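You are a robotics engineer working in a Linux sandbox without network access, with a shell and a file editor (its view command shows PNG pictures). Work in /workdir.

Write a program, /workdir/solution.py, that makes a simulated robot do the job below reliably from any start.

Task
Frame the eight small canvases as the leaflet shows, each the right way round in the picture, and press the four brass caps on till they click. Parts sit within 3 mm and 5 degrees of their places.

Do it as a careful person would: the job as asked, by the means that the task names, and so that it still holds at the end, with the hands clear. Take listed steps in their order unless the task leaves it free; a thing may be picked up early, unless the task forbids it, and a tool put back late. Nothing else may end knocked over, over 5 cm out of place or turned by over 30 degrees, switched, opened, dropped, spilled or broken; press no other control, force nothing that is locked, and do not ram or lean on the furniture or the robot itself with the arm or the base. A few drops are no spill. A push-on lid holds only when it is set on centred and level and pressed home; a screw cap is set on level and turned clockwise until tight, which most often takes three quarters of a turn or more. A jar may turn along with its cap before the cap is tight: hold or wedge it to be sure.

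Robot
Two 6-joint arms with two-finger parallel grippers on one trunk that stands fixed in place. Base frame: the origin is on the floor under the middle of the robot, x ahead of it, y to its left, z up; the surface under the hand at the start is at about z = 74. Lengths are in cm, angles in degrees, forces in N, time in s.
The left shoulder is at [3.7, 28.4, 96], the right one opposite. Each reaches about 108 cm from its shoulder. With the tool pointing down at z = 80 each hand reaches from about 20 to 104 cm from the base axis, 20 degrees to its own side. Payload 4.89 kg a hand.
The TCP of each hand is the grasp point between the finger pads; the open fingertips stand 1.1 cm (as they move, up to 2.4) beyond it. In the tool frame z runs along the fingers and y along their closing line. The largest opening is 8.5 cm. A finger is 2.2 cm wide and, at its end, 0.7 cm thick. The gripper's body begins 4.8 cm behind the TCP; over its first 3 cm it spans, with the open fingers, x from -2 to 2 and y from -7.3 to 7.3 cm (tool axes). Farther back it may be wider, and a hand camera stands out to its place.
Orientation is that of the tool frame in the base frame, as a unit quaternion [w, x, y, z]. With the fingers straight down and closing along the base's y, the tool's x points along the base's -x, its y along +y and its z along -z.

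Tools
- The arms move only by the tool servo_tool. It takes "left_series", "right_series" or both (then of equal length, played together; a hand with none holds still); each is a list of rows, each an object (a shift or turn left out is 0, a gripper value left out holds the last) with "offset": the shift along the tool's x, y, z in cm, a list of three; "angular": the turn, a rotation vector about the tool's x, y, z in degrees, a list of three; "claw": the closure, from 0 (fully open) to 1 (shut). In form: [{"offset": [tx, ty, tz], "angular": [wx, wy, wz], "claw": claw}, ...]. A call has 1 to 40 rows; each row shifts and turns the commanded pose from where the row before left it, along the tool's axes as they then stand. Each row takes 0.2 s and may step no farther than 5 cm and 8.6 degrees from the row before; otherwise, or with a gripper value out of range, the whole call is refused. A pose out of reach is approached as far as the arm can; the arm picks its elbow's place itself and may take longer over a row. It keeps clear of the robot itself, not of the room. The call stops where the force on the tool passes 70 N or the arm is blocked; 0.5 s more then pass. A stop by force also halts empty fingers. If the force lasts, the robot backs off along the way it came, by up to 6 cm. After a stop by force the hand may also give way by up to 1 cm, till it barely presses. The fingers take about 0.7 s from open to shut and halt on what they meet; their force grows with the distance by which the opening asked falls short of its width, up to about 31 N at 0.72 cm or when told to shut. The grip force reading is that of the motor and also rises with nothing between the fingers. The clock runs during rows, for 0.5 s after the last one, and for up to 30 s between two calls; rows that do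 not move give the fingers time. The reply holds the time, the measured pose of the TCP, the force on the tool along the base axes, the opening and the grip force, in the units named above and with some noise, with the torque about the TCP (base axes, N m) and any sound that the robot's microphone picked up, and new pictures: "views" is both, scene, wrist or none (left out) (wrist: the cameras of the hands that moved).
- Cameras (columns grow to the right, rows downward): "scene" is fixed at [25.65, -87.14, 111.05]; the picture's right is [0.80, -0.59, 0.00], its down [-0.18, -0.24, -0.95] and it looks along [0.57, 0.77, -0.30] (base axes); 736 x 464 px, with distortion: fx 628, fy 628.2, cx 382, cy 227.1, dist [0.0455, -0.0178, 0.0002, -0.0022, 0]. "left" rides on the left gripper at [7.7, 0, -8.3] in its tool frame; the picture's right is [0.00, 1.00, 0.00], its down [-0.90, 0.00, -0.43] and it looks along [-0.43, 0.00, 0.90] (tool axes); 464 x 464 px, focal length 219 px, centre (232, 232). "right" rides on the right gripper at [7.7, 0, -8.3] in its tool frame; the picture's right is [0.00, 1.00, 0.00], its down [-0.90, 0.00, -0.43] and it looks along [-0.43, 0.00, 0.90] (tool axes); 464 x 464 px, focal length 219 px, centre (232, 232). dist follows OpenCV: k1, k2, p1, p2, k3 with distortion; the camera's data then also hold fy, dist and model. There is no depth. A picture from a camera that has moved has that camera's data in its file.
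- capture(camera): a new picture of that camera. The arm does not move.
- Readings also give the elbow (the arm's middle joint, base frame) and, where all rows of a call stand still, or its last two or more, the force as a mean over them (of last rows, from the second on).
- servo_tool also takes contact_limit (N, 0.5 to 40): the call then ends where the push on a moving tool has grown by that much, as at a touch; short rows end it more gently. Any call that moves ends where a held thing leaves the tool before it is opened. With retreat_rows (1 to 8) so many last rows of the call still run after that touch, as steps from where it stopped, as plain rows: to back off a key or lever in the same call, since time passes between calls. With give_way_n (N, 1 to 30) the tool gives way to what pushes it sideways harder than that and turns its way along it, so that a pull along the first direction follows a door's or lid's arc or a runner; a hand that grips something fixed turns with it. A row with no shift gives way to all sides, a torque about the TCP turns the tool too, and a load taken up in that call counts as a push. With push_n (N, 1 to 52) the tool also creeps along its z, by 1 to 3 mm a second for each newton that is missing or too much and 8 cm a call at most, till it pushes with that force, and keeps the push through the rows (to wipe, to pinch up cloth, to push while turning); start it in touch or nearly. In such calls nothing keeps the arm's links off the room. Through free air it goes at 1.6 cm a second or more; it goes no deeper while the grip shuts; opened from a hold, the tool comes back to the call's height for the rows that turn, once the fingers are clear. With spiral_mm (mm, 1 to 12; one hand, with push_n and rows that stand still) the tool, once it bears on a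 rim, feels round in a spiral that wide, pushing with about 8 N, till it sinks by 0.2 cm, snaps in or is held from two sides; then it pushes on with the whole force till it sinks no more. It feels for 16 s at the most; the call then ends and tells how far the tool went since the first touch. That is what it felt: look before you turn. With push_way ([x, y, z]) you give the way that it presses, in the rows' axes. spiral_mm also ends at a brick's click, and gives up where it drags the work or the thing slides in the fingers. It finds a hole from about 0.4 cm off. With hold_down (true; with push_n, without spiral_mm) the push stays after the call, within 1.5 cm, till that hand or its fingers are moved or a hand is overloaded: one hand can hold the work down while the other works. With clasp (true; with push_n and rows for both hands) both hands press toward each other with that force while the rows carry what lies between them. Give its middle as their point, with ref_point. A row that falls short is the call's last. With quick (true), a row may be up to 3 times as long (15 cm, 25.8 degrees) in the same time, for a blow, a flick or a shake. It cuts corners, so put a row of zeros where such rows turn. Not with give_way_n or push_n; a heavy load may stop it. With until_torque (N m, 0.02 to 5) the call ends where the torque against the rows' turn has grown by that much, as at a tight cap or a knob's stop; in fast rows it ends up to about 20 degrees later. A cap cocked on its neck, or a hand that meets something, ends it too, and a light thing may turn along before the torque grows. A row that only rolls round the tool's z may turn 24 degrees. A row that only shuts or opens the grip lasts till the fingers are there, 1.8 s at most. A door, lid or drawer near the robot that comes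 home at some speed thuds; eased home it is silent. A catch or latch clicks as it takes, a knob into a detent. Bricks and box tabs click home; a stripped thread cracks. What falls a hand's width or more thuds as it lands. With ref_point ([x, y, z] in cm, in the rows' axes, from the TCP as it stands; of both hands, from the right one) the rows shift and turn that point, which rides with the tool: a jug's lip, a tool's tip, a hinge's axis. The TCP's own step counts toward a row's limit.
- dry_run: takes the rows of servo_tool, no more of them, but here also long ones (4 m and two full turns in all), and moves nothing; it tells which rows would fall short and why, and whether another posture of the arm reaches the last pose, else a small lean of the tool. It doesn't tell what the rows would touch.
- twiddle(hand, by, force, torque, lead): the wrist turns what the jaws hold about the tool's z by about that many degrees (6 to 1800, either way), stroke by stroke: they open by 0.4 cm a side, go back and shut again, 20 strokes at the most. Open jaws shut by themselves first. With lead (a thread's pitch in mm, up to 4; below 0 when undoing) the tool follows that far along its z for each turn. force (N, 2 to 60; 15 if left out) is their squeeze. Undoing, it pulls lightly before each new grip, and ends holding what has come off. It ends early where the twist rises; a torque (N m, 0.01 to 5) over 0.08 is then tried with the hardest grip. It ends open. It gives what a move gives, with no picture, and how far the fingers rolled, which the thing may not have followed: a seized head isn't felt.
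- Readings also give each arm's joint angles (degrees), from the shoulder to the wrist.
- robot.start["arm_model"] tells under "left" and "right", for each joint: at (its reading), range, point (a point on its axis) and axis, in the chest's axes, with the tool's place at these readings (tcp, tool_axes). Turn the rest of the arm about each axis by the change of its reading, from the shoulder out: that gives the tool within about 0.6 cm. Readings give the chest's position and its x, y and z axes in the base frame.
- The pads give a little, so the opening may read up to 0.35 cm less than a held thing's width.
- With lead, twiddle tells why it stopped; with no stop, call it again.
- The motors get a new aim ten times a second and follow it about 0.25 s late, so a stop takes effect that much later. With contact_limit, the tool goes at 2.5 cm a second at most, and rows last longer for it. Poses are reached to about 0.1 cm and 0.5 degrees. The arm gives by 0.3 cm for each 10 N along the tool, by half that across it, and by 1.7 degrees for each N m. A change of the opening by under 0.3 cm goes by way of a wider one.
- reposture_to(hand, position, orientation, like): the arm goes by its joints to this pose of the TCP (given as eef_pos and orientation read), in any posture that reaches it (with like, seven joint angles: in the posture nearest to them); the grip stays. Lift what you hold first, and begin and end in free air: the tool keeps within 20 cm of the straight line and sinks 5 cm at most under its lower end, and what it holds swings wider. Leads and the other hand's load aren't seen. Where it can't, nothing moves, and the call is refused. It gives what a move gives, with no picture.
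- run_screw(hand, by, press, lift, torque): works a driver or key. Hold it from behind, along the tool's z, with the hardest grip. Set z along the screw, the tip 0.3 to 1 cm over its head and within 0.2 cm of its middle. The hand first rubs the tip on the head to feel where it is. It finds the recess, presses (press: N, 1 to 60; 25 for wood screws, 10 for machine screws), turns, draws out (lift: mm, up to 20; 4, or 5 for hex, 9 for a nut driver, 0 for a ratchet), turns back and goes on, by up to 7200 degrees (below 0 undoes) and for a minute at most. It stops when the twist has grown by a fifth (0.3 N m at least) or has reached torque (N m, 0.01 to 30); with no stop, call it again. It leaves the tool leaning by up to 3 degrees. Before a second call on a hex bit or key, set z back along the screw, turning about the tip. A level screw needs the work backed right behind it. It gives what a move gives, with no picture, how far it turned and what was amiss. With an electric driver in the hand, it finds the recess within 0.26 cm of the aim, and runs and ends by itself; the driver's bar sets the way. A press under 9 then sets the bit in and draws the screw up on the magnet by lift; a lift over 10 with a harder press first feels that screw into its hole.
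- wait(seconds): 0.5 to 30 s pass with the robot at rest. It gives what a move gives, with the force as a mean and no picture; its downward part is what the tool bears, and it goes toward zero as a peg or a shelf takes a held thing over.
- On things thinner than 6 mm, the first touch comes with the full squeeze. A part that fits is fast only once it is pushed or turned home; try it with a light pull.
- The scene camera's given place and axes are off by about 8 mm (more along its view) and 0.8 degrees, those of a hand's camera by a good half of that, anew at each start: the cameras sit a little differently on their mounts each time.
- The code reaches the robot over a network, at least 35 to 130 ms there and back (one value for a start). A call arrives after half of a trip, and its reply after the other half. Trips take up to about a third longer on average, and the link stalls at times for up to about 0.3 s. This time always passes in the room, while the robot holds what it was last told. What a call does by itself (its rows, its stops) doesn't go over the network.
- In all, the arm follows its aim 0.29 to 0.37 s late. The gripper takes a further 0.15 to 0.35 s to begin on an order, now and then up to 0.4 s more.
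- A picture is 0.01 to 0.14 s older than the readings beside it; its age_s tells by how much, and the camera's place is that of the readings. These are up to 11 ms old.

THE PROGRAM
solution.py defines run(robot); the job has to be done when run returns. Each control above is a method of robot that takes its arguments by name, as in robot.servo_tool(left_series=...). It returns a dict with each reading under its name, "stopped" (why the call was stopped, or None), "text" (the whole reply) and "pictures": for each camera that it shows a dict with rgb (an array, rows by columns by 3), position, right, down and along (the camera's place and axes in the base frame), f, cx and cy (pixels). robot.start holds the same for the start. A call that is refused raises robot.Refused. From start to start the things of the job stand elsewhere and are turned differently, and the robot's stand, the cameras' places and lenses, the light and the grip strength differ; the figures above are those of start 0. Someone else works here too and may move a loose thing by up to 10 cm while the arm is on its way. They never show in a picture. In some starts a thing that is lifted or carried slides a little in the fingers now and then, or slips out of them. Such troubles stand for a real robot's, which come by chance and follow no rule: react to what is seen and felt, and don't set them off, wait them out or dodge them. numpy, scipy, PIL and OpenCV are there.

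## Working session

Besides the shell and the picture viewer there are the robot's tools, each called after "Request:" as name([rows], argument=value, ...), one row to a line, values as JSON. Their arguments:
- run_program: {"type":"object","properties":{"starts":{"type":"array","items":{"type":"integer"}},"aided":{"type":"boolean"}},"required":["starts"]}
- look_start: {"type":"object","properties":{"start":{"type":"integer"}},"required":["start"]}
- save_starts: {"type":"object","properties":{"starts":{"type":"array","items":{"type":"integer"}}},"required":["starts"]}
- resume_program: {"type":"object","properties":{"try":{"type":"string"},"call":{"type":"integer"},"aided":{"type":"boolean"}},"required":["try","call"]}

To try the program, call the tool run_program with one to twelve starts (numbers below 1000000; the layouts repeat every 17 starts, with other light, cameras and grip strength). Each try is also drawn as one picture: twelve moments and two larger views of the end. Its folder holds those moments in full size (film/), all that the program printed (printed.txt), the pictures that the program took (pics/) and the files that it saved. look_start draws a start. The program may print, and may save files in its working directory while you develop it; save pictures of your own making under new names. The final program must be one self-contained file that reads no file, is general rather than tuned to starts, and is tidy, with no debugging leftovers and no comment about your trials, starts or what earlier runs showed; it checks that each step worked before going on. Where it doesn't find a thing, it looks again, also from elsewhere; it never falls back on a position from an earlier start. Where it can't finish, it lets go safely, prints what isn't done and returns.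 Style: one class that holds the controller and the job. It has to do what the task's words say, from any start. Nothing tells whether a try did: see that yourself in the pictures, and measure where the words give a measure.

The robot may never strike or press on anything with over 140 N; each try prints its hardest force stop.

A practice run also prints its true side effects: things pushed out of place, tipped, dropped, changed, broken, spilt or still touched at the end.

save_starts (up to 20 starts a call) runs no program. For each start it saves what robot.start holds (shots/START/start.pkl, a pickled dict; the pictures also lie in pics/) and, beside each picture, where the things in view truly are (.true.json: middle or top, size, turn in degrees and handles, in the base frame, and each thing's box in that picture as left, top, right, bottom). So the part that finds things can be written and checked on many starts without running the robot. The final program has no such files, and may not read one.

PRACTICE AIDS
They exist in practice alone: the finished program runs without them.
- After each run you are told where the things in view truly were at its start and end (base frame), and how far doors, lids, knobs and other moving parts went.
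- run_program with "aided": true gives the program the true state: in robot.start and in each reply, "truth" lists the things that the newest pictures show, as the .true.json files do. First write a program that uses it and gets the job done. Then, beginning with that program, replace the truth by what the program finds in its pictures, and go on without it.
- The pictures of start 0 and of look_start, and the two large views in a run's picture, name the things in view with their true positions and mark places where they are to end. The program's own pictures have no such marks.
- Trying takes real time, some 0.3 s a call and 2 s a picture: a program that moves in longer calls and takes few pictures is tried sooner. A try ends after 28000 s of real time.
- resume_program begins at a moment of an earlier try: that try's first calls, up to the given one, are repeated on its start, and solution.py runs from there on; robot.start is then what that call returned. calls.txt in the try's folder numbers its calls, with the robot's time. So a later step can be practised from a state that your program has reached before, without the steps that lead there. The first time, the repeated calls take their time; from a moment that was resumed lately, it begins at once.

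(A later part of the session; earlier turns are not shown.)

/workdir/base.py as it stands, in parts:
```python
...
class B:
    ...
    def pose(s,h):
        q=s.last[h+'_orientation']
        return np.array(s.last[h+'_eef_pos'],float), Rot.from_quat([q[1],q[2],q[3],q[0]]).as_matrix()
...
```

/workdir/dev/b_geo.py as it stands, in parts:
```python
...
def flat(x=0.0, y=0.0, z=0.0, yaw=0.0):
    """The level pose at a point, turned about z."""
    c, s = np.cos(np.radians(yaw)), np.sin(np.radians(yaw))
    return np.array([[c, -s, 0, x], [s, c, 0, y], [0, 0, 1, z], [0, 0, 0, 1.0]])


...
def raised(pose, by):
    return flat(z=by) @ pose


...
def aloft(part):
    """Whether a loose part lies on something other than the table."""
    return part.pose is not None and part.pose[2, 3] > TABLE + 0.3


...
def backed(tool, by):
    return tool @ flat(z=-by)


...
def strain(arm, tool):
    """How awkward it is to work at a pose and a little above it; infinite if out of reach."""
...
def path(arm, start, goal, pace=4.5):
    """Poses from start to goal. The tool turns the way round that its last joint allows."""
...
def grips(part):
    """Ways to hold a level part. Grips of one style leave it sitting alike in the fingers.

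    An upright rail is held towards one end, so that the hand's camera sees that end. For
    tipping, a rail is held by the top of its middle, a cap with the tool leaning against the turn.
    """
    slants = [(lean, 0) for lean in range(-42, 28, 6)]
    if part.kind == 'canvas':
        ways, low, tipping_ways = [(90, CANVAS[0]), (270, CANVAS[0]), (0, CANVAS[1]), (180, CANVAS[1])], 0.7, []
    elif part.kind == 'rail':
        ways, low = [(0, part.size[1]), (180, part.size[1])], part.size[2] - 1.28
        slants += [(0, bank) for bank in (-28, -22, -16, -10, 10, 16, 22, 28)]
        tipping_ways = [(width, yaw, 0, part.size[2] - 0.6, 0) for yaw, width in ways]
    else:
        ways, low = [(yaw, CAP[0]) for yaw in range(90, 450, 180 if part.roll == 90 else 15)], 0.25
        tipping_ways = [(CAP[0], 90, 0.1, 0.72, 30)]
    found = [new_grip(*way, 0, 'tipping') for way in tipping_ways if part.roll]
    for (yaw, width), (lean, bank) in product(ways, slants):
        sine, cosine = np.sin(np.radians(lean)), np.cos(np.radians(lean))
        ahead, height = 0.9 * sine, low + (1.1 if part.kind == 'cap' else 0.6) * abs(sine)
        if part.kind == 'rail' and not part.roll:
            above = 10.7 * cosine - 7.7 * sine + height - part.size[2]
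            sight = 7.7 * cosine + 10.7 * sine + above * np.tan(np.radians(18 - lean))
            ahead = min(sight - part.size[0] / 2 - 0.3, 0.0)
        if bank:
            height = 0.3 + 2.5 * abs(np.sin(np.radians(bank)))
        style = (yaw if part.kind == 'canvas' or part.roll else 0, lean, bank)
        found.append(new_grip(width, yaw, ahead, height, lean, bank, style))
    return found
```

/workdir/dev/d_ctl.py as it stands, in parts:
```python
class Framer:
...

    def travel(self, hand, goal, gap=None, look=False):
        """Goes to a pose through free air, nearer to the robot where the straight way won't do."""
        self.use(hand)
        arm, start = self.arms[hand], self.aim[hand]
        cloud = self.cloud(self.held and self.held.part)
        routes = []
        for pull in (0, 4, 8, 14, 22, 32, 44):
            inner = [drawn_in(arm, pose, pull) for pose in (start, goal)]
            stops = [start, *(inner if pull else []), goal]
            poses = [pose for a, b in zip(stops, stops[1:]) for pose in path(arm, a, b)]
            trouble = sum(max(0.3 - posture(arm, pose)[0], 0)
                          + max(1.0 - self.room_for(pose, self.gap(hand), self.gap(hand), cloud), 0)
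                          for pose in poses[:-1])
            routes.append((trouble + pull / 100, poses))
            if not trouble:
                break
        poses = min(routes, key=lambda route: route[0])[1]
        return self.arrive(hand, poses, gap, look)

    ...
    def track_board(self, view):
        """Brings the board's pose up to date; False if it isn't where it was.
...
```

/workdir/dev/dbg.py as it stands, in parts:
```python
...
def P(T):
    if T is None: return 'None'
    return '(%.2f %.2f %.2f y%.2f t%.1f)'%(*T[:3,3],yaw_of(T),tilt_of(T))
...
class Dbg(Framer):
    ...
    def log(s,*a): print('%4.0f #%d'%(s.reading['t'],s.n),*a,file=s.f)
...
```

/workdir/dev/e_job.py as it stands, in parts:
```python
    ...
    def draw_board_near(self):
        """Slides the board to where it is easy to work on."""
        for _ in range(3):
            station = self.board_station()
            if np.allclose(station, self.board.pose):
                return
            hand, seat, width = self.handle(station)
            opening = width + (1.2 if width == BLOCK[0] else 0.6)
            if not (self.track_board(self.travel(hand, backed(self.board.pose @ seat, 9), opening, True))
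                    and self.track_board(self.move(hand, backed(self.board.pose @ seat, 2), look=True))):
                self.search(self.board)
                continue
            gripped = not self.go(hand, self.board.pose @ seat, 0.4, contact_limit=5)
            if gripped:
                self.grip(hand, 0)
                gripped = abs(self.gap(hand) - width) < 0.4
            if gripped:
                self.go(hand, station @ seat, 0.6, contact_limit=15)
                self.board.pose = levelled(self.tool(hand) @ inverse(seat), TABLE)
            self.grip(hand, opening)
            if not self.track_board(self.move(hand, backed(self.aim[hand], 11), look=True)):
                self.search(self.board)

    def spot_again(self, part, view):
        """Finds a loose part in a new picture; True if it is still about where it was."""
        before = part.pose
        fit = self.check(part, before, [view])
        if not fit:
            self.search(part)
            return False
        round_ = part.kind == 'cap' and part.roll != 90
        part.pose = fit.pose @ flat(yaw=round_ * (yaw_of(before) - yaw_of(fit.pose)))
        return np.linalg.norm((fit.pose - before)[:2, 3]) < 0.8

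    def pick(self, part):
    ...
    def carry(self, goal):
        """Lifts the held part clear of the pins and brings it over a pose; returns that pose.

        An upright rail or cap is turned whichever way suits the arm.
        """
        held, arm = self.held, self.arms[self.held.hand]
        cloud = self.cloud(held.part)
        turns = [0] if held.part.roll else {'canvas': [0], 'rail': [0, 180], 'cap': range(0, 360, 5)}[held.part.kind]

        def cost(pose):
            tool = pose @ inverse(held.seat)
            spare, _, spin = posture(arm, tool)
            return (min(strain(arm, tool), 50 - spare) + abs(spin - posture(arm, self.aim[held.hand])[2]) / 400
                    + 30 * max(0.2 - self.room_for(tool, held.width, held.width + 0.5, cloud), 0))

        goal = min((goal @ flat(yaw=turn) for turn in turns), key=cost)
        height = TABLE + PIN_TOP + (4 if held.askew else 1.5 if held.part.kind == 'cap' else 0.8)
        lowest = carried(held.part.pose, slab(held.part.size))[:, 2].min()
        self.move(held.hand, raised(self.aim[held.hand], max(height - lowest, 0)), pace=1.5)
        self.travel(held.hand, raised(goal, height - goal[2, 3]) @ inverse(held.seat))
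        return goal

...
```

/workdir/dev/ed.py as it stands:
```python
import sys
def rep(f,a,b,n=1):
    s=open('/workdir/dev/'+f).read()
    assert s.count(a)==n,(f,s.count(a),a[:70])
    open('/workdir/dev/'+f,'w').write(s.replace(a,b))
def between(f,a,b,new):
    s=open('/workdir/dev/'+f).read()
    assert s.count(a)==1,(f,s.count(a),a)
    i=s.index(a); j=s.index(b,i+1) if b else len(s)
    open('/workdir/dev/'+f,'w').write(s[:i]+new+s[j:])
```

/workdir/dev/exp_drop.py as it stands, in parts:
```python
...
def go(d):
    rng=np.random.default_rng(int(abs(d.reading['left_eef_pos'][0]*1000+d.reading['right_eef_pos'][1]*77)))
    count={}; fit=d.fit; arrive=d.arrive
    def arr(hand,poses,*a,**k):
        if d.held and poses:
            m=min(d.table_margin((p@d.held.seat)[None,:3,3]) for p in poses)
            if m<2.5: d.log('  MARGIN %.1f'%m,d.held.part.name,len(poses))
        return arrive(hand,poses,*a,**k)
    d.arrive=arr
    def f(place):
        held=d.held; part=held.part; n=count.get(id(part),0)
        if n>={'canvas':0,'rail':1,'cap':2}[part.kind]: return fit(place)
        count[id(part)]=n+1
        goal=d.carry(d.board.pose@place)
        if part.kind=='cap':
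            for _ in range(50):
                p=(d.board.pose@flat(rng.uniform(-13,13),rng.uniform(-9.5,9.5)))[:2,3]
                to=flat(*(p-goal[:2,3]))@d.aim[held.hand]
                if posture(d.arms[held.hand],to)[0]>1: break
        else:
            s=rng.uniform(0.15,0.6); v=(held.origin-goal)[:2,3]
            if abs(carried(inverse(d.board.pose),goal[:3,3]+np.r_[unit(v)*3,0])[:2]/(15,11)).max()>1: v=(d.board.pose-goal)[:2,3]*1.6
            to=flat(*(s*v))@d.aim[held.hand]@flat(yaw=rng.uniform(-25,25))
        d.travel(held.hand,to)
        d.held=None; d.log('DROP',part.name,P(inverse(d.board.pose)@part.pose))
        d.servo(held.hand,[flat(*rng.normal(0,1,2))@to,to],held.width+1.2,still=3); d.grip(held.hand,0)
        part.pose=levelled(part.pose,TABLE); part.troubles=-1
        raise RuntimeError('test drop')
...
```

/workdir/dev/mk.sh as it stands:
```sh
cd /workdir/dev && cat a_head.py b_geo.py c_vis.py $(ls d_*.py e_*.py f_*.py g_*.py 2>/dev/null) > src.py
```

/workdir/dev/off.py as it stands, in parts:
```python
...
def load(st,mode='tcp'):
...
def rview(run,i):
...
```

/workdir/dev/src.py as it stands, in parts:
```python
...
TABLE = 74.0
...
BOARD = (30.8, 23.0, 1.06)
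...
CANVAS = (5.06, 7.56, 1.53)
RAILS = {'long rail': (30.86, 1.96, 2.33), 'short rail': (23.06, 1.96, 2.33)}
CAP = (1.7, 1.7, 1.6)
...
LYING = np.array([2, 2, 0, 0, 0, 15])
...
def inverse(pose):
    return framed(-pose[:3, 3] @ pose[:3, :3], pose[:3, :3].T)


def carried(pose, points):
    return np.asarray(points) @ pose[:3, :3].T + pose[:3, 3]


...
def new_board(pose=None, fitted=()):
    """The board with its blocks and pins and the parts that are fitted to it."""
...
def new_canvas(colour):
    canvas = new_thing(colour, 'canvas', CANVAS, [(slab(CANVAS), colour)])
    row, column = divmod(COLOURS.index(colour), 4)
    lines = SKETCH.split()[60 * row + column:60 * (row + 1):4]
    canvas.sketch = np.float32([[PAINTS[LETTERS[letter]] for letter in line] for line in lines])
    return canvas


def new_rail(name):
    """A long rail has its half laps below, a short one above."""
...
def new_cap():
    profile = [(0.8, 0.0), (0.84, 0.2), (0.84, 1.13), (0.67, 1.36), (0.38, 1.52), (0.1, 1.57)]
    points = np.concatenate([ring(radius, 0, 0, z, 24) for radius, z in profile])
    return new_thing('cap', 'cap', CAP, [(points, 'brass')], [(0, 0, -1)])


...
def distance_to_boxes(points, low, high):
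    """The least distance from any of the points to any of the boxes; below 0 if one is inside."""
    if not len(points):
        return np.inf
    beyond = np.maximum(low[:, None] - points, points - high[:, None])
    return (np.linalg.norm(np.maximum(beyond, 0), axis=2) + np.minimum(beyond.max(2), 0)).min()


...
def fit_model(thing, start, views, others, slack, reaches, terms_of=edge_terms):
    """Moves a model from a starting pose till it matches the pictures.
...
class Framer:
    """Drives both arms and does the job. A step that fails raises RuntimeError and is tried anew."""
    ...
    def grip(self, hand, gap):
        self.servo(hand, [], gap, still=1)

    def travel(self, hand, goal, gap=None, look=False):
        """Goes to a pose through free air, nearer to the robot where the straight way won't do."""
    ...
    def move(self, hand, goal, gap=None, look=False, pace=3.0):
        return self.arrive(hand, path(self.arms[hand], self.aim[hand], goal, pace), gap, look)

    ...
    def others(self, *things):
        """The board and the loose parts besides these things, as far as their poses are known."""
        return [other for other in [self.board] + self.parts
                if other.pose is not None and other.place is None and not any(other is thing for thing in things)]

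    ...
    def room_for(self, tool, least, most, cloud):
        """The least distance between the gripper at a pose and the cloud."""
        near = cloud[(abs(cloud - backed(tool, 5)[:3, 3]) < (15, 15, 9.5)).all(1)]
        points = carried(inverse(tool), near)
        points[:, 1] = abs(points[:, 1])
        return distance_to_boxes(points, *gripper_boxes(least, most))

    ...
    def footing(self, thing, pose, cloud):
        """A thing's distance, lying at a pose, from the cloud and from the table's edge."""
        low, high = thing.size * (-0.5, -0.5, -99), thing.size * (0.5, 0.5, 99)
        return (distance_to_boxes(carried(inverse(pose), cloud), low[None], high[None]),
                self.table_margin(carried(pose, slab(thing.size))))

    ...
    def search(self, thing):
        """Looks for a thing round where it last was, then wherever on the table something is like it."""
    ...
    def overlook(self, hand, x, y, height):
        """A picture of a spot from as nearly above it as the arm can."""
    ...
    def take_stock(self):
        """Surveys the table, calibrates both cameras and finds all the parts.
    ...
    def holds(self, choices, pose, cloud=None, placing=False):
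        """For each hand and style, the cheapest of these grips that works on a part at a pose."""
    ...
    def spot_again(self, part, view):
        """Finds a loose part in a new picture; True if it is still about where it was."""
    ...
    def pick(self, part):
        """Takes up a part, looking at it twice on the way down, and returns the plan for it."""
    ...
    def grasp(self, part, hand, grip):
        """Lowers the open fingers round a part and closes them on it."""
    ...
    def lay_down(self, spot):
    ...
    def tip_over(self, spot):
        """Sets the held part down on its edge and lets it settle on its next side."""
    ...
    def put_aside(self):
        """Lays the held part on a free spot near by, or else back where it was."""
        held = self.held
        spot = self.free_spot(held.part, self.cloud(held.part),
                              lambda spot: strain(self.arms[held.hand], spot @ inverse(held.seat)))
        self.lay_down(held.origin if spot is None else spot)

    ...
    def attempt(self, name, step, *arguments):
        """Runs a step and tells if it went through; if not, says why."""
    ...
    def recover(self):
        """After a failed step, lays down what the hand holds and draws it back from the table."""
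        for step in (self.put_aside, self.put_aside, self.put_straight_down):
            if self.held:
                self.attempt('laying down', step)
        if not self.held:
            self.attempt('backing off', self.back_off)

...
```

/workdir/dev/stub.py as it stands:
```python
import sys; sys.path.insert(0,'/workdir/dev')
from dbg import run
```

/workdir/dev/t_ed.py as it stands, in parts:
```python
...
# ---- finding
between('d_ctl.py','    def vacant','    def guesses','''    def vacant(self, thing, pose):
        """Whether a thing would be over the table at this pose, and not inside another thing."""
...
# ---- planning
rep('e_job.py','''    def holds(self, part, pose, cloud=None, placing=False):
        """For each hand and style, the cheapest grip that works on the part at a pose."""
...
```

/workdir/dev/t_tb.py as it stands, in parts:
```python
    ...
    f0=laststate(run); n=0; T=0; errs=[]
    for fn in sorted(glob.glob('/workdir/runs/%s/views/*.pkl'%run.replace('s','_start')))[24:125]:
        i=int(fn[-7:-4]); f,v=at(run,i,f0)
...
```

```bash
cd /workdir/dev; python - <<'E'
from ed import *
rep('b_geo.py','''        ways, low = [(yaw, CAP[0]) for yaw in range(90, 450, 180 if part.roll == 90 else 15)], 0.25
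''','''        yaws = range(90, 450, 90 if part.roll == 90 else 15)
        ways, low = [(yaw, part.size[0 if yaw % 180 else 1]) for yaw in yaws], 0.25
''')
E
sh mk.sh; cat > exp_far.py <<'E'
from src import *
from dbg import P
import src
def go(d):
    d.take_stock()
    rng=np.random.default_rng(int(abs(d.reading['left_eef_pos'][0]*1000+d.reading['right_eef_pos'][1]*77)))
    for n,c in enumerate(d.parts[12:]):
        try:
            # lay it on its side
            d.spot_again(c,d.overlook('right',*c.pose[:2,3],18))
            c.roll=180; chk=d.spot_again; d.spot_again=lambda *a:True
            for _ in range(3):
                plan=d.pick(c)
                if plan.grip.style=='tipping': d.tip_over(plan.spot); break
                d.lay_down(plan.spot)
            d.spot_again=chk; c.roll=0
            d.search(c); d.log('SIDE',c.roll)
            if c.roll!=90: continue
            cloud=d.cloud(c); picks=d.holds([g for g in grips(c) if g.style!='tipping' and g.style[0]%180==0 and g.style[1]==-36],c.pose,cloud)
            if not picks: d.log('NO PICK'); continue
            (hand,_),(_,grip)=min(picks.items(),key=lambda p:p[1][0])
            d.spot_again(c,d.travel(hand,backed(c.pose@grip.tool,9),grip.opening,True))
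            d.spot_again(c,d.move(hand,backed(c.pose@grip.tool,2.3),look=True))
            d.grasp(c,hand,grip); arm=d.arms[hand]; best=None
            for _ in range(3000):
                a=rng.uniform(-25,25); r=rng.uniform(94,104); p=arm.base[:2]+r*np.array([np.cos(np.radians(a)),np.sin(np.radians(a))])
                spot=flat(*p,TABLE,a+[0,25,-45,45][n]+rng.choice([0,180]))
                if strain(arm,spot@grip.tool)<2 and min(d.footing(c,spot,cloud))>4 and d.room_for(spot@grip.tool,1.6,3,cloud)>1:
                    if best is None or r>best[0]: best=(r,spot)
            if best is None: d.log('NO SPOT'); d.put_aside(); continue
            d.log('FAR r %.1f'%best[0],P(best[1])); d.lay_down(best[1]); c.sure=False
        except RuntimeError as e:
            d.log('SETUP failed',e); d.recover(); d.spot_again=chk; continue
        for _ in range(9):
            if c.sure and not c.roll: break
            if not d.attempt('cap',d.bring if c.sure else d.search,c): c.sure=False; d.recover()
        d.log('RESULT',c.sure and not c.roll)
E
cp exp_far.py exp.py; cp stub.py /workdir/solution.py; python -c "import dbg,exp"
```

```text
(no output)
```

Request:
run_program(starts=[56,47], aided=true)

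```text
start 56: the program ran to its end; ended at 756 s after 296 calls; force stops 0; side effects: none; picture: runs/030_start56/film.png
truly, at the start (base frame, cm): backing board middle [84.5, -4.5, 76.2], turned -17.0 degrees; blue mini canvas middle [80.1, 51.5, 74.8], turned 46.0 degrees; yellow mini canvas middle [65.3, 21.8, 74.8], turned -99.0 degrees; orange mini canvas middle [90.8, 44.1, 74.8], turned 65.0 degrees; purple mini canvas middle [75.4, 18.0, 74.8], turned -92.0 degrees; teal mini canvas middle [99.0, 17.0, 74.8], turned -116.0 degrees; green mini canvas middle [68.4, 49.7, 74.8], turned 87.0 degrees; brown mini canvas middle [68.3, 31.8, 74.8], turned 73.0 degrees; red mini canvas middle [88.1, 25.5, 74.8], turned 17.0 degrees; long frame rail middle [84.6, -52.6, 75.2], turned -174.0 degrees; long frame rail middle [83.9, -26.7, 75.2], turned -5.0 degrees; short frame rail middle [81.7, -33.7, 75.2], turned -6.0 degrees; short frame rail middle [76.1, -43.6, 75.2], turned -1.0 degrees; corner cap middle [96.1, -38.9, 74.8], turned -122.0 degrees; corner cap middle [97.4, -34.6, 74.8], turned -68.0 degrees; corner cap middle [104.8, -32.7, 74.8], turned 104.0 degrees
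truly, at the end (base frame, cm): backing board middle [84.5, -4.5, 76.2], turned -17.0 degrees; blue mini canvas middle [80.1, 51.5, 74.8], turned 46.0 degrees; yellow mini canvas middle [65.3, 21.8, 74.8], turned -99.0 degrees; orange mini canvas middle [90.8, 44.1, 74.8], turned 65.0 degrees; purple mini canvas middle [75.4, 18.0, 74.8], turned -92.0 degrees; teal mini canvas middle [99.0, 17.0, 74.8], turned -116.0 degrees; green mini canvas middle [68.4, 49.7, 74.8], turned 87.0 degrees; brown mini canvas middle [68.3, 31.8, 74.8], turned 73.0 degrees; red mini canvas middle [88.1, 25.5, 74.8], turned 17.0 degrees; long frame rail middle [84.6, -52.6, 75.2], turned -174.0 degrees; long frame rail middle [83.9, -26.7, 75.2], turned -5.0 degrees; short frame rail middle [81.7, -33.7, 75.2], turned -6.0 degrees; short frame rail middle [76.1, -43.6, 75.2], turned -1.0 degrees; corner cap middle [71.8, 57.9, 74.8], turned 45.0 degrees; corner cap middle [78.1, 27.1, 74.8], turned 59.0 degrees; corner cap middle [65.6, 11.3, 74.8], turned 75.0 degrees

start 47: the program ran to its end; ended at 301 s after 107 calls; force stops 0; side effects: corner cap1 on the floor; picture: runs/030_start47/film.png
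truly, at the start (base frame, cm): backing board middle [86.3, 7.4, 76.2], turned -93.0 degrees; blue mini canvas middle [82.6, 51.6, 74.8], turned -9.0 degrees; yellow mini canvas middle [68.9, 29.8, 74.8], turned -123.0 degrees; orange mini canvas middle [95.8, 42.2, 74.8], turned 99.0 degrees; purple mini canvas middle [82.5, 29.0, 74.8], turned 79.0 degrees; teal mini canvas middle [100.9, 29.7, 74.8], turned -63.0 degrees; green mini canvas middle [71.8, 51.5, 74.8], turned -160.0 degrees; brown mini canvas middle [69.5, 40.6, 74.8], turned -73.0 degrees; red mini canvas middle [81.8, 41.0, 74.8], turned -57.0 degrees; long frame rail middle [78.7, -13.4, 75.2], turned 0.0 degrees; long frame rail middle [81.4, -18.4, 75.2], turned -3.0 degrees; short frame rail middle [75.6, -26.5, 75.2], turned -13.0 degrees; short frame rail middle [72.3, -38.3, 75.2], turned -23.0 degrees; corner cap middle [92.0, -24.1, 74.8], turned -103.0 degrees; corner cap middle [89.8, -39.9, 74.8], turned -160.0 degrees; corner cap middle [94.1, -31.4, 74.8], turned 27.0 degrees
truly, at the end (base frame, cm): backing board middle [86.3, 7.4, 76.2], turned -93.0 degrees; blue mini canvas middle [82.6, 51.6, 74.8], turned -9.0 degrees; yellow mini canvas middle [68.9, 29.8, 74.8], turned -123.0 degrees; orange mini canvas middle [95.8, 42.2, 74.8], turned 99.0 degrees; purple mini canvas middle [82.5, 29.0, 74.8], turned 79.0 degrees; teal mini canvas middle [100.9, 29.7, 74.8], turned -63.0 degrees; green mini canvas middle [71.8, 51.5, 74.8], turned -160.0 degrees; brown mini canvas middle [69.5, 40.6, 74.8], turned -73.0 degrees; red mini canvas middle [81.8, 41.0, 74.8], turned -57.0 degrees; long frame rail middle [78.7, -13.4, 75.2], turned 0.0 degrees; long frame rail middle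 [81.4, -18.4, 75.2], turned -3.0 degrees; short frame rail middle [75.6, -26.5, 75.2], turned -13.0 degrees; short frame rail middle [77.4, -45.3, 75.2], turned -25.0 degrees; corner cap middle [69.1, -45.8, 74.8], turned 1.0 degrees; corner cap middle [91.6, -32.1, 74.8], turned 121.0 degrees; corner cap middle [86.9, -49.1, 77.2], turned -179.0 degrees
```

```bash
cd /workdir/runs; for d in 030_*; do echo $d; grep -E 'SIDE|FAR|RESULT|NO |SETUP|TROUBLE|plan |found|Error|GAUGE|gap [01]' $d/log.txt | sed 's/ err \[[^]]*\]//; s/ t0.0//g; s/ 74.00//g' | cut -c1-150; done
```

```text
030_start47
 113 #30 plan cap (91.93 -24.15 y0.11) right tipping place None spot (69.00 -45.00 y180.00) 3.2s
 127 #35   servo  F [.16 -.13 -.15] T [.02 -.02 0] gap 1.69
 140 #40   servo c2.5 left 0.56 F [0 1.00 0] T [.03 .03 -.03] gap 1.69 TOUCH
 155 #47 found cap roll 90 (69.09 -45.83 y0.91) TRUE [69.1, -45.8] z73.8 y1.0 t90
 155 #47 SIDE 90
 163 #51 SETUP failed the fingers met something
 169 #54 plan cap (95.86 -38.56 y-1.97) right tipping place None spot (87.00 -48.00 y180.00) 2.2s
 181 #59   servo  F [.01 0 .02] T [-.02 0 .02] gap 1.67
 192 #63   servo left 1.65 F [-1.40 2.80 35.4] T [.53 .34 .07] gap 1.67
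 194 #64   servo c2.5 left 3.29 F [-.60 1.40 4.50] T [.13 -.02 -.02] gap 1.67 TOUCH
 248 #86 found cap roll 90 (69.15 -45.71 75.43 y117.87) TRUE [69.1, -45.8] z73.8 y1.0 t90
 248 #86 SIDE 90
 248 #86 NO PICK
 255 #87 plan cap (94.03 -31.37 y-0.70) right tipping place None spot (87.00 -48.00 y180.00) 2.5s
 267 #92   servo  F [.03 .04 .17] T [-.04 -.02 .02] gap 1.69
 271 #94   servo raised it slipped out of the fingers stopped in row 9 (right hand): the held thing left the tool; the commanded pose is now the measu
 271 #94   servo left -0.11 F [-.90 .70 -.50] T [-.04 0 .04] gap 0.0 stopped in row 9 (right hand): the held thing left the tool; 
 271 #94 SETUP failed it slipped out of the fingers
 277 #97 plan cap (89.76 -39.91 y0.08) right tipping place None spot (90.00 -45.00 y180.00) 2.2s
 290 #102   servo  F [.10 -.16 .26] T [-.04 -.01 0] gap 1.59
 298 #105   servo raised it slipped out of the fingers stopped in row 5 (right hand): the held thing left the tool; the commanded pose is now the meas
 298 #105   servo left 2.98 F [.40 -1.00 1.30] T [.07 -.03 -.02] gap 0.0 stopped in row 5 (right hand): the held thing left the tool; 
 298 #105 SETUP failed it slipped out of the fingers
 300 #106   servo  F [.13 -.12 .26] T [-.02 .01 .04] gap 1.82 heard: thud
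030_start56
 110 #30 plan cap (97.38 -34.55 y-0.66) right tipping place None spot (66.00 3.00 y30.00) 5.8s
 126 #35   servo  F [.03 .05 .32] T [.01 -.02 -.02] gap 1.67
 136 #40   servo c2.5 left 0.74 F [.30 -.20 1.60] T [-.01 -.01 .05] gap 1.67 TOUCH
 151 #47 found cap roll 90 (65.43 3.83 y-151.63) TRUE [65.4, 3.8] z73.8 y28.0 t90
 151 #47 SIDE 90
 167 #53   servo  F [.23 -.04 -.25] T [.01 -.03 .05] gap 1.58
 167 #53 NO SPOT
 176 #58   servo c2.5 left 0.82 F [-.30 .60 1.20] T [-.02 0 -.03] gap 1.58 TOUCH
 189 #64 plan cap (96.12 -38.85 y-0.53) right tipping place None spot (66.00 3.00 y30.00) 3.7s
 202 #69   servo  F [-.11 .11 0] T [-.04 -.01 -.03] gap 1.68
 213 #74   servo c2.5 left 0.64 F [-.20 1.00 .50] T [.02 -.02 0] gap 1.68 TOUCH
 228 #81 found cap roll 90 (65.38 3.65 y-151.03) TRUE [65.4, 3.6] z73.6 y-151.0 t90
 228 #81 SIDE 90
 244 #87   servo  F [.20 .01 -.03] T [-.02 0 -.03] gap 1.61
 244 #87 FAR r 103.7 (108.29 59.40 y34.65)
 261 #92   servo c2.5 left 0.64 F [-.50 -.80 1.10] T [0 -.01 -.02] gap 1.61 TOUCH
 278 #99 found cap roll 90 (108.23 59.42 y35.58) TRUE [108.3, 59.4] z73.6 y35.0 t90
 278 #99 plan cap (108.23 59.42 y35.58) left (180, -42, 0) place None spot (90.00 57.00 y-60.00) 1.2s
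 296 #104   servo  F [.17 -.01 .14] T [.01 -.02 0] gap 1.64
 313 #110   servo c2.5 left 0.60 F [.30 -.40 .80] T [.01 .02 -.01] gap 1.59 TOUCH
 317 #113 plan cap (90.00 57.00 y-60.00) left tipping place None spot (72.00 57.00 y0.00) 2.6s
 331 #118   servo  F [-.06 -.02 -.05] T [-.02 0 -.01] gap 1.66
 341 #123   servo c2.5 left 0.71 F [-.20 -.60 -.10] T [-.04 .03 .02] gap 1.66 TOUCH
 355 #130 found cap roll 0 (71.82 57.92 y-6.23) TRUE [71.8, 57.9] z74.0 y45.0 t0
 355 #130 RESULT True
 364 #132 plan cap (106.45 -38.73 y0.52) right (360, 24, 0) place None spot (69.00 -18.00 y-30.00) 1.4s
 373 #137   servo  F [.14 -.03 .26] T [.03 -.01 .04] gap 1.66
 382 #142   servo c2.5 left 0.64 F [.40 -.30 .90] T [0 -.01 .01] gap 1.66 TOUCH
 387 #145 plan cap (69.00 -18.00 y-30.00) right tipping place None spot (66.00 3.00 y30.00) 4.5s
 401 #150   servo  F [-.14 .05 .02] T [0 -.02 0] gap 1.68
 411 #155   servo c2.5 left 0.77 F [.60 -.90 .60] T [-.02 -.01 .01] gap 1.68 TOUCH
 426 #162 found cap roll 90 (65.21 3.57 y-152.33) TRUE [78.1, 27.1] z73.8 y59.0 t90
 426 #162 SIDE 90
 442 #168   servo  F [.10 .08 -.03] T [-.01 -.02 -.02] gap 1.6
 442 #168 FAR r 101.5 (106.72 54.98 y-37.66)
 457 #173   servo c2.5 left 0.53 F [.50 .70 1.40] T [0 -.02 -.03] gap 1.6 TOUCH
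 473 #180 found cap roll 90 (106.54 54.98 y-40.19) TRUE [71.8, 57.9] z74.0 y45.0 t0
 473 #180 plan cap (106.54 54.98 y-40.19) left (180, -42, 0) place None spot (90.00 57.00 y-60.00) 1.8s
 499 #186 found cap roll 90 (98.69 59.39 y-161.18) TRUE [71.8, 57.9] z74.0 y45.0 t0
 499 #186 plan cap (98.69 59.39 y-161.18) left (180, 12, 0) place None spot (90.00 57.00 y-120.00) 1.8s
 511 #191   servo  F [.11 -.02 .10] T [-.02 .04 0] gap 1.63
 520 #196   servo c2.5 left 0.62 F [.10 -.60 .30] T [-.02 .01 0] gap 1.63 TOUCH
 524 #199 plan cap (90.00 57.00 y-120.00) left tipping place None spot (81.00 42.00 y180.00) 4.6s
 539 #204   servo  F [-.14 -.14 -.03] T [-.02 -.02 -.02] gap 1.64
 549 #209   servo c2.5 left 0.72 F [.20 .20 .10] T [0 -.01 0] gap 1.64 TOUCH
 563 #216 found cap roll 0 (81.04 41.25 y2.82) TRUE [78.1, 27.1] z73.8 y59.0 t90
 563 #216 RESULT True
 572 #218 plan cap (104.82 -32.63 y0.48) right (360, 24, 0) place None spot (69.00 -18.00 y-30.00) 2.0s
 582 #223   servo  F [0 .19 -.03] T [-.02 0 0] gap 1.64
 591 #228   servo c2.5 left 0.68 F [.70 .50 0] T [-.01 -.01 0] gap 1.64 TOUCH
 596 #231 plan cap (69.00 -18.00 y-30.00) right tipping place None spot (66.00 3.00 y30.00) 4.8s
 610 #236   servo  F [.04 .10 .25] T [0 0 .05] gap 1.64
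 620 #241   servo c2.5 left 0.72 F [-.60 .30 1.50] T [.01 0 .02] gap 1.64 TOUCH
 634 #248 found cap roll 90 (65.50 3.71 y-150.51) TRUE [65.5, 3.6] z73.8 y-151.0 t90
 634 #248 SIDE 90
 651 #254   servo  F [.11 .30 .04] T [-.01 -.02 0] gap 1.61
 651 #254 FAR r 101.0 (106.68 33.85 y40.37)
 665 #257   GAUGE [-.03 -.02 -.39 0 0 0] (106.77 33.63 75.01 y40.66) TRUE [106.8, 33.6] z75.2 y38.0 t89
 669 #259   servo c2.5 left 0.22 F [-.60 -.50 .60] T [.04 0 .01] gap 1.61 TOUCH
 685 #266 found cap roll 90 (106.69 33.76 y41.37) TRUE [106.7, 33.8] z73.8 y39.0 t90
 685 #266 plan cap (106.69 33.76 y41.37) left (90, -36, 0) place None spot (81.00 33.00 y-30.00) 1.8s
 703 #271   servo  F [-.14 .01 .07] T [0 0 -.01] gap 1.65
 712 #276   servo c2.5 left 0.67 F [-.40 .70 1.00] T [0 0 .03] gap 1.65 TOUCH
 717 #279 plan cap (81.00 33.00 y-30.00) left tipping place None spot (66.00 12.00 y150.00) 3.0s
 729 #284   servo  F [.25 .09 -.28] T [-.01 .01 .01] gap 1.67
 742 #289   servo c2.5 left 0.72 F [.80 -.40 .50] T [.01 -.03 .01] gap 1.67 TOUCH
 756 #296 found cap roll 0 (65.61 11.32 y9.21) TRUE [65.6, 11.3] z74.0 y75.0 t0
 756 #296 RESULT True
```

```bash
cd /workdir/dev; cat > t_mv.py <<'E'
import pickle,glob,sys,numpy as np,re
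from src import *
for d in sorted(sum([glob.glob('/workdir/runs/%s_start*'%r) for r in sys.argv[1:]],[])):
    fs=sorted(glob.glob(d+'/views/*.pkl')); first={}; done=False; lastseen={}
    starts=[]
    for f in fs:
        v=pickle.load(open(f,'rb')); i=int(f[-7:-4])
        if not v.get('truth'): continue
        if i<22:
            for t in v['truth']:
                if not any(s['name']==t['name'] and np.hypot(*(np.array(s['centre'][:2])-t['centre'][:2]))<1 for s in starts): starts.append(dict(t,at=i))
            continue
        for t in v['truth']:
            key=t['name'].split()[0] if 'cap' not in t['name'] and 'board' not in t['name'] else t['name'].split()[-1]
            bel=[(n,p,pl) for n,p,pl in v['things'] if n.split()[0]==key and p is not None]
            if not bel or t['foot_top_z'][0]>74.3: continue
            dist=min(np.hypot(*(p[:2,3]-t['centre'][:2])) for n,p,pl in bel)
            if dist>3 and key not in first:
                s=min([s for s in starts if s['name']==t['name']],key=lambda s:np.hypot(*(np.array(s['centre'][:2])-t['centre'][:2])),default=None)
                if s and any(np.hypot(*(p[:2,3]-s['centre'][:2]))<1.5 for n,p,pl in bel):
                    m=new_board() if key=='board' else new_cap() if key=='cap' else new_rail(key+' rail') if 'rail' in t['name'] else new_canvas(key)
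                    pts=carried(flat(*t['centre'][:2],74,t['yaw']),m.skin); best=(99,'')
                    for n,p,pl in v['things']:
                        if p is None or pl is not None or (n.split()[0]==key and np.hypot(*(p[:2,3]-s['centre'][:2]))<1.5): continue
                        sz=np.array(BOARD if n=='board' else CAP if n=='cap' else RAILS.get(n,CANVAS))
                        best=min(best,(distance_to_boxes(carried(inverse(p),pts),(sz*(-.5,-.5,-99))[None],(sz*(.5,.5,99))[None]),n))
                    first[key]=1; print(d[-11:],key,'view',i,'call',v['call'],'moved %.1f'%dist,'turn',t['yaw']-s['yaw'],'nearest %.1f %s'%best)
E
python t_mv.py 020 021 022 023 024 025 027 028 030 2>&1 | tail -50
```

```text
023_start14 yellow view 43 call 94 moved 8.7 turn -8.0 nearest 4.5 brown
023_start18 green view 53 call 135 moved 8.8 turn -14.0 nearest 28.5 teal
023_start21 yellow view 35 call 71 moved 6.1 turn 13.0 nearest 1.4 brown
023_start22 purple view 26 call 37 moved 9.7 turn 2.0 nearest 3.9 board
027_start33 green view 57 call 150 moved 7.0 turn 4.0 nearest 11.6 teal
027_start41 long view 68 call 195 moved 5.4 turn -4.0 nearest 0.7 short rail
030_start47 short view 30 call 49 moved 9.0 turn 0.0 nearest 1.7 cap
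```

```bash
cd /workdir/dev; cat off.py; cat > t_nb.py <<'E'
from off import *
import glob
rows=[]; T=0; nv=0
for run in sys.argv[1:]:
    for fn in sorted(glob.glob('/workdir/runs/%s/views/*.pkl'%run.replace('s','_start')))[22:]:
        i=int(fn[-7:-4]); raw=pickle.load(open(fn,'rb'))
        if raw['held'] or raw['gap']>8.4 or raw['tool'][2,3]>TABLE+13: continue
        v=rview(run,i); f=Framer.__new__(Framer); f.parts=v.all[1:]; f.board=v.all[0]; nv+=1
        t=time.time()
        for p in f.others(f.board):
            if np.linalg.norm((p.pose-v.tool)[:2,3])>14+p.size[0]/2: continue
            r=fit_model(p,p.pose,[v],f.others(p),LYING/4,(6,3,2))
            tr=[np.hypot(*(np.array(t['centre'][:2])-p.pose[:2,3])) for t in v.truth if (p.name.split()[0] in t['name'])]
            rows.append((run,i,p.name,r.seen,r.support,min(tr,default=-1),np.linalg.norm((p.pose-v.tool)[:2,3])))
        T+=time.time()-t
print(nv,len(rows),T/nv)
for r in rows:
    if r[3]>=20 and (r[4]<0.5 or (r[5]>1.5 and r[2]!='cap')): print('%s %d %s n%d sup %.2f err %.1f dist %.0f'%r)
E
python t_nb.py 023s14 023s18 023s21 023s22 027s33 027s41 030s47 028s43 028s44 028s46 2>&1 | tail -60
```

```text
import os; os.environ['OMP_NUM_THREADS']='1'; os.environ['OPENBLAS_NUM_THREADS']='1'
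import sys,pickle,time; sys.path.insert(0,'/workdir')
from src import *
from sheet import sheet
np.set_printoptions(precision=3,suppress=True,linewidth=170)
NOM=np.array([[0,1,0],[-.9023,0,-.4311],[-.4311,0,.9023]]).T
STARTS=[0,1,3,4,5,7,8,9,10,11,14,15]
def white_of(ims):
    px=np.concatenate([i[:250:4,::4].reshape(-1,3) for i in ims]).astype(float)
    b=px.min(1); m=b>0.75*np.percentile(b,95)
    return np.median(px[m],0)
def mkview(s,white,mount=np.eye(4),mode='tcp'):
    C=np.array([s['right'],s['down'],s['along']]).T; u,_,vt=np.linalg.svd(C); C=u@vt
    p=np.array(s['position'])
    if mode=='tcp': p=s['tcp']+C@NOM.T@np.array([7.7,0,-8.3])
    if mode=='tool': C=s['R']@NOM; p=s['tcp']+s['R']@np.array([7.7,0,-8.3])
    v=SimpleNamespace(hand=s['cam'],image=(s['rgb']/white).astype(np.float32),given=framed(p,C),focal=s['f'],centre=np.array([s['cx'],s['cy']])-.5,gap=s['gap'],tool=framed(s['tcp'],s['R']),truth=s['truth'],rgb=s['rgb'],table=np.array([(0,0,-99.)]))
    v.pose=v.given@mount; v.clear=clear_of_hand(v); return v
def load(st,mode='tcp'):
    S=pickle.load(open(f'/workdir/runs/008_start{st}/shots.pkl','rb')); V={}
    for h in SIDES:
        s=[x for x in S if x['cam']==h][:14]; w=white_of([x['rgb'] for x in s[:4]])
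        V[h]=[mkview(x,w,mode=mode) for x in s]
    T={}
    for x in S:
        for t in x['truth'] or []: T[(t['name'],tuple(t['centre']))]=t
    return V,list(T.values())
def tpose(t): return flat(t['centre'][0],t['centre'][1],t['foot_top_z'][0],t['yaw'])
def draw(v,things,sc=1,mask=True):
    im=np.clip(v.image*215,0,255).astype(np.uint8)[...,::-1].copy()
    if mask: im[v.clear<.5,:2]//=2
    im=cv2.resize(im,None,fx=sc,fy=sc,interpolation=cv2.INTER_CUBIC)
    for t in things:
        P,px,n,st=outline(v,t,[o for o in things if o is not t])
        if not len(P): continue
        o,s=edge_offsets(v,px,n,st,2)
        for p,oo,ss in zip(px,o,s):
            x,y=np.round((p+.5)*sc-.5).astype(int); cv2.circle(im,(x,y),0 if sc<2 else 1,(0,255,0) if abs(oo)<1 and ss>.05 else (255,0,255),-1)
    return im

def calload(st):
    V,T=load(st); M,B=pickle.load(open('/workdir/dev/cal.pkl','rb'))[st]
    for h in SIDES:
        for v in V[h]: v.pose=v.given@M[h]
    b=new_board(); b.pose=B
    return V,T,b
def thing_of(t):
    n=t['name']
    o=new_canvas(n.split()[0]) if 'canvas' in n else new_rail(n.split()[0]+' rail') if 'rail' in n else new_cap() if 'cap' in n else new_board()
    o.pose=tpose(t)
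    if 'rail' in n and t['size'][0]<5: o.pose=o.pose@flat(yaw=90)
    return o
def table_of(run):
    return pickle.load(open('/workdir/runs/%s/stock.pkl'%run.replace('s','_start'),'rb'))['table']
def rview(run,i):
    import glob
    d=pickle.load(open(glob.glob('/workdir/runs/%s/views/%03d.pkl'%(run.replace('s','_start') if 's' in run else run+'*',i))[0],'rb')); v=SimpleNamespace(**d)
    v.image=np.float32(v.rgb/v.white); v.clear=clear_of_hand(v); v.table=getattr(v,'table',None) if hasattr(v,'table') else table_of(run); v.objs=[]; v.hp=None
    for k,(n,p,pl) in enumerate(v.things):
        o=new_board() if n=='board' else new_cap() if n=='cap' else new_rail(n) if 'rail' in n else new_canvas(n)
        o.pose=p; o.place=pl
        if getattr(v,'rolls',None) and v.rolls[k]: turn_over(o,v.rolls[k])
        if v.held and v.held[0]==k-1:
            v.hp=o; o.pose=v.tool@v.held[1]
            o.faces=v.held[2] if isinstance(v.held[2],list) else [(np.eye(4),v.held[2])] if v.held[2] is not None else []
        if p is not None: v.objs.append(o)
    v.all=v.objs; v.objs=[new_board(v.all[0].pose,[o for o in v.all if o.place is not None])]+[o for o in v.all[1:] if o.place is None] if v.all else []
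    return v
def u8(im): return np.clip(im[...,::-1]*215,0,255).astype(np.uint8)
382 864 0.06355448979981906
023s14 43 yellow n138 sup 0.01 err 8.7 dist 0
023s18 53 green n138 sup 0.03 err 8.8 dist 0
023s21 35 yellow n137 sup 0.03 err 6.1 dist 0
023s21 194 cap n32 sup 0.27 err 21.2 dist 1
023s21 218 cap n35 sup 0.48 err 21.4 dist 1
023s22 26 purple n138 sup 0.11 err 9.7 dist 1
023s22 39 blue n82 sup 0.47 err 0.0 dist 12
027s33 57 green n138 sup 0.04 err 7.0 dist 0
027s41 68 long rail n170 sup 0.00 err 5.4 dist 6
030s47 30 short rail n84 sup 0.02 err 9.0 dist 8
030s47 32 short rail n76 sup 0.00 err 8.8 dist 24
030s47 33 cap n60 sup 0.48 err 6.2 dist 2
030s47 34 short rail n192 sup 0.03 err 8.7 dist 25
030s47 34 cap n60 sup 0.43 err 8.6 dist 11
030s47 55 short rail n145 sup 0.00 err 8.7 dist 19
030s47 55 cap n55 sup 0.00 err 4.2 dist 10
030s47 56 short rail n66 sup 0.00 err 8.7 dist 18
030s47 56 cap n47 sup 0.48 err 0.0 dist 2
```

```bash
cd /workdir/dev; python - <<'E'
from ed import *
rep('e_job.py','''    def spot_again(self, part, view):
        """Finds a loose part in a new picture; True if it is still about where it was."""
''','''    def all_there(self, view):
        """Searches for the things on the table that a picture should show but doesn't; True if none."""
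        missing = []
        for thing in self.others():
            fit = fit_model(thing, thing.pose, [view], self.others(thing), LYING / 4, (6, 3, 2))
            if fit.seen > 30 and fit.support < 0.2 and not aloft(thing):
                thing.sure = False
                missing.append(thing)
        for thing in missing:
            self.search(thing)
        return not missing

    def spot_again(self, part, view):
        """Finds a loose part in a new picture; True if it and its neighbours are about where they were."""
''')
rep('e_job.py','''        return np.linalg.norm((fit.pose - before)[:2, 3]) < 0.8
''','''        return self.all_there(view) and np.linalg.norm((fit.pose - before)[:2, 3]) < 0.8
''')
E
sh mk.sh
cat > t_nb.py <<'E'
from off import *
import glob
rows=[]; T=0; nv=0
for run in sys.argv[1:]:
    for fn in sorted(glob.glob('/workdir/runs/%s/views/*.pkl'%run.replace('s','_start')))[22:]:
        i=int(fn[-7:-4]); raw=pickle.load(open(fn,'rb'))
        if raw['held'] or raw['gap']>8.5 or raw['tool'][2,3]>TABLE+14: continue
        v=rview(run,i); f=Framer.__new__(Framer); f.parts=v.all[1:]; f.board=v.objs[0]; nv+=1
        t=time.time()
        for p in f.others():
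            if aloft(p): continue
            r=fit_model(p,p.pose,[v],f.others(p),LYING/4,(6,3,2))
            tr=[np.hypot(*(np.array(t['centre'][:2])-p.pose[:2,3])) for t in v.truth if (p.name.split()[0] in t['name'])]
            rows.append((run,i,p.name,r.seen,r.support,min(tr,default=-1),np.linalg.norm((p.pose-v.tool)[:2,3])))
        T+=time.time()-t
print(nv,len(rows),T/nv)
for r in rows:
    if r[3]>=20 and (r[4]<0.3 or (r[5]>1.5 and r[2]=='board')): print('%s %d %s n%d sup %.2f err %.1f dist %.0f'%r)
E
python t_nb.py 027s32 027s33 027s34 027s35 027s36 027s37 027s38 027s39 027s41 > /tmp/a.txt 2>&1 & python t_nb.py 028s40 028s42 028s43 028s44 028s45 028s46 023s21 023s22 > /tmp/b.txt 2>&1; wait; tail -40 /tmp/a.txt /tmp/b.txt 2>/dev/null || (tail -n 40 /tmp/a.txt; tail -n 40 /tmp/b.txt)
```

```text
389 3816 0.12260160409392919
027s33 57 green n138 sup 0.04 err 7.0 dist 0
027s33 105 cap n25 sup 0.28 err 4.9 dist 10
027s34 25 board n225 sup 0.10 err 4.4 dist 21
027s34 26 board n98 sup 0.03 err 4.4 dist 21
027s37 40 blue n138 sup 0.23 err 2.5 dist 11
027s37 41 blue n124 sup 0.06 err 2.5 dist 9
027s37 42 blue n138 sup 0.08 err 2.5 dist 11
027s41 68 long rail n170 sup 0.00 err 5.4 dist 6
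316 3027 0.11793996412542802
028s42 34 orange n30 sup 0.05 err 17.9 dist 9
023s21 35 yellow n137 sup 0.03 err 6.1 dist 0
023s21 82 board n57 sup 0.27 err 0.1 dist 16
023s21 143 board n54 sup 0.95 err 2.1 dist 6
023s21 144 board n21 sup 1.00 err 2.1 dist 6
023s21 146 board n56 sup 0.95 err 2.1 dist 6
023s21 147 board n20 sup 1.00 err 2.1 dist 6
023s21 149 board n54 sup 0.95 err 2.1 dist 6
023s21 150 board n21 sup 1.00 err 2.1 dist 5
023s22 26 purple n138 sup 0.11 err 9.7 dist 1
```

```bash
cd /workdir/runs; for f in 0[12]*_start*/log.txt 030*/log.txt; do grep -A12 'TROUBLE.*slipped' $f | grep -E 'SEARCH cap|found cap' | head -4 | sed "s|^|${f%/log.txt} |; s/ t0.0//g; s/ 74.00//g" | cut -c1-120; done | head -40; echo; cat 0[12]*_start*/log.txt | grep 'servo raised it slipped' | grep -o 'row [0-9]*' | sort -k2 -n | uniq -c | tr '\n' ' '
```

```text
021_start15  303 #107 SEARCH cap (88.88 -53.13 y-68.29) TRUE [87.2, -51.0] z74.0 y6.0 t180
021_start15  311 #111 found cap roll 180 (87.26 -51.01 y-5.40) TRUE [87.2, -51.0] z74.0 y6.0 t180
024_start18  742 #351 SEARCH cap (90.15 -44.56 y0.05) TRUE [90.1, -44.5] z74.0 y53.0 t0
024_start18  749 #354 found cap roll 0 (90.14 -44.53 y0.49) TRUE [90.1, -44.5] z74.0 y53.0 t0
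024_start27  787 #402 SEARCH cap (97.28 -36.40 y0.37) TRUE [89.1, -26.4] z77.5 y-99.0 t0
024_start27  793 #405 found cap roll 90 (97.19 -41.82 y177.71) TRUE [89.1, -26.4] z77.5 y-99.0 t0
026_start31 1593 #687 SEARCH cap (68.96 18.05 y-1.83) TRUE [69.0, 18.0] z74.0 y-48.0 t0
026_start31 1598 #690 found cap roll 0 (68.99 17.95 y0.04) TRUE [69.0, 18.0] z74.0 y-48.0 t0
027_start33  687 #340 SEARCH cap (95.90 -26.21 y1.90) TRUE [93.0, -30.1] z74.0 y-23.0 t0
027_start33  692 #343 found cap roll 0 (93.03 -30.10 y-6.84) TRUE [93.0, -30.1] z74.0 y-23.0 t0
027_start33  707 #351 SEARCH cap (96.36 -39.53 y-0.80) TRUE [93.0, -30.1] z74.0 y-23.0 t0
027_start33  712 #354 found cap roll 90 (95.74 -40.00 y-63.98) TRUE [93.0, -30.1] z74.0 y-23.0 t0

      3 row 3       5 row 4       3 row 7       4 row 8       2 row 9       1 row 10       3 row 11       2 row 12       2 row 13       1 row 15       1 row 20       1 row 22       1 row 23 
```

```bash
cd /workdir/dev; python - <<'E'
from ed import *
rep('e_job.py','''            if not (self.track_board(self.travel(hand, backed(self.board.pose @ seat, 9), opening, True))
                    and self.track_board(self.move(hand, backed(self.board.pose @ seat, 2), look=True))):
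''','''            view = self.travel(hand, backed(self.board.pose @ seat, 9), opening, True)
            if not self.all_there(view):
                continue
            if not (self.track_board(view)
                    and self.track_board(self.move(hand, backed(self.board.pose @ seat, 2), look=True))):
''')
rep('d_ctl.py','def travel(self, hand, goal, gap=None, look=False):','def travel(self, hand, goal, gap=None, look=False, pace=4.5):')
rep('d_ctl.py','for pose in path(arm, a, b)]','for pose in path(arm, a, b, pace)]')
rep('e_job.py','''        An upright rail or cap is turned whichever way suits the arm.
''','''        An upright rail or cap is turned whichever way suits the arm. A cap, which can roll, goes slowly.
''')
rep('e_job.py','''        self.travel(held.hand, raised(goal, height - goal[2, 3]) @ inverse(held.seat))
''','''        self.travel(held.hand, raised(goal, height - goal[2, 3]) @ inverse(held.seat),
                    pace=2.5 if held.part.kind == 'cap' else 4.5)
''')
s=open('exp_drop.py').read()
s=s.replace("{'canvas':0,'rail':1,'cap':2}[part.kind]","{'canvas':int(part.name in('yellow','red','green','teal')),'rail':int(sum(p.place is not None for p in d.parts)%2==int(d.reading['t']//1000+1)%2),'cap':2}[part.kind]")
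s=s.replace("if part.kind=='cap':\n            for","if part.kind!='rail':\n            for")
open('exp_drop.py','w').write(s)
E
sh mk.sh; cp exp_drop.py exp.py; python -c "import dbg,exp"
```

```text
(no output)
```

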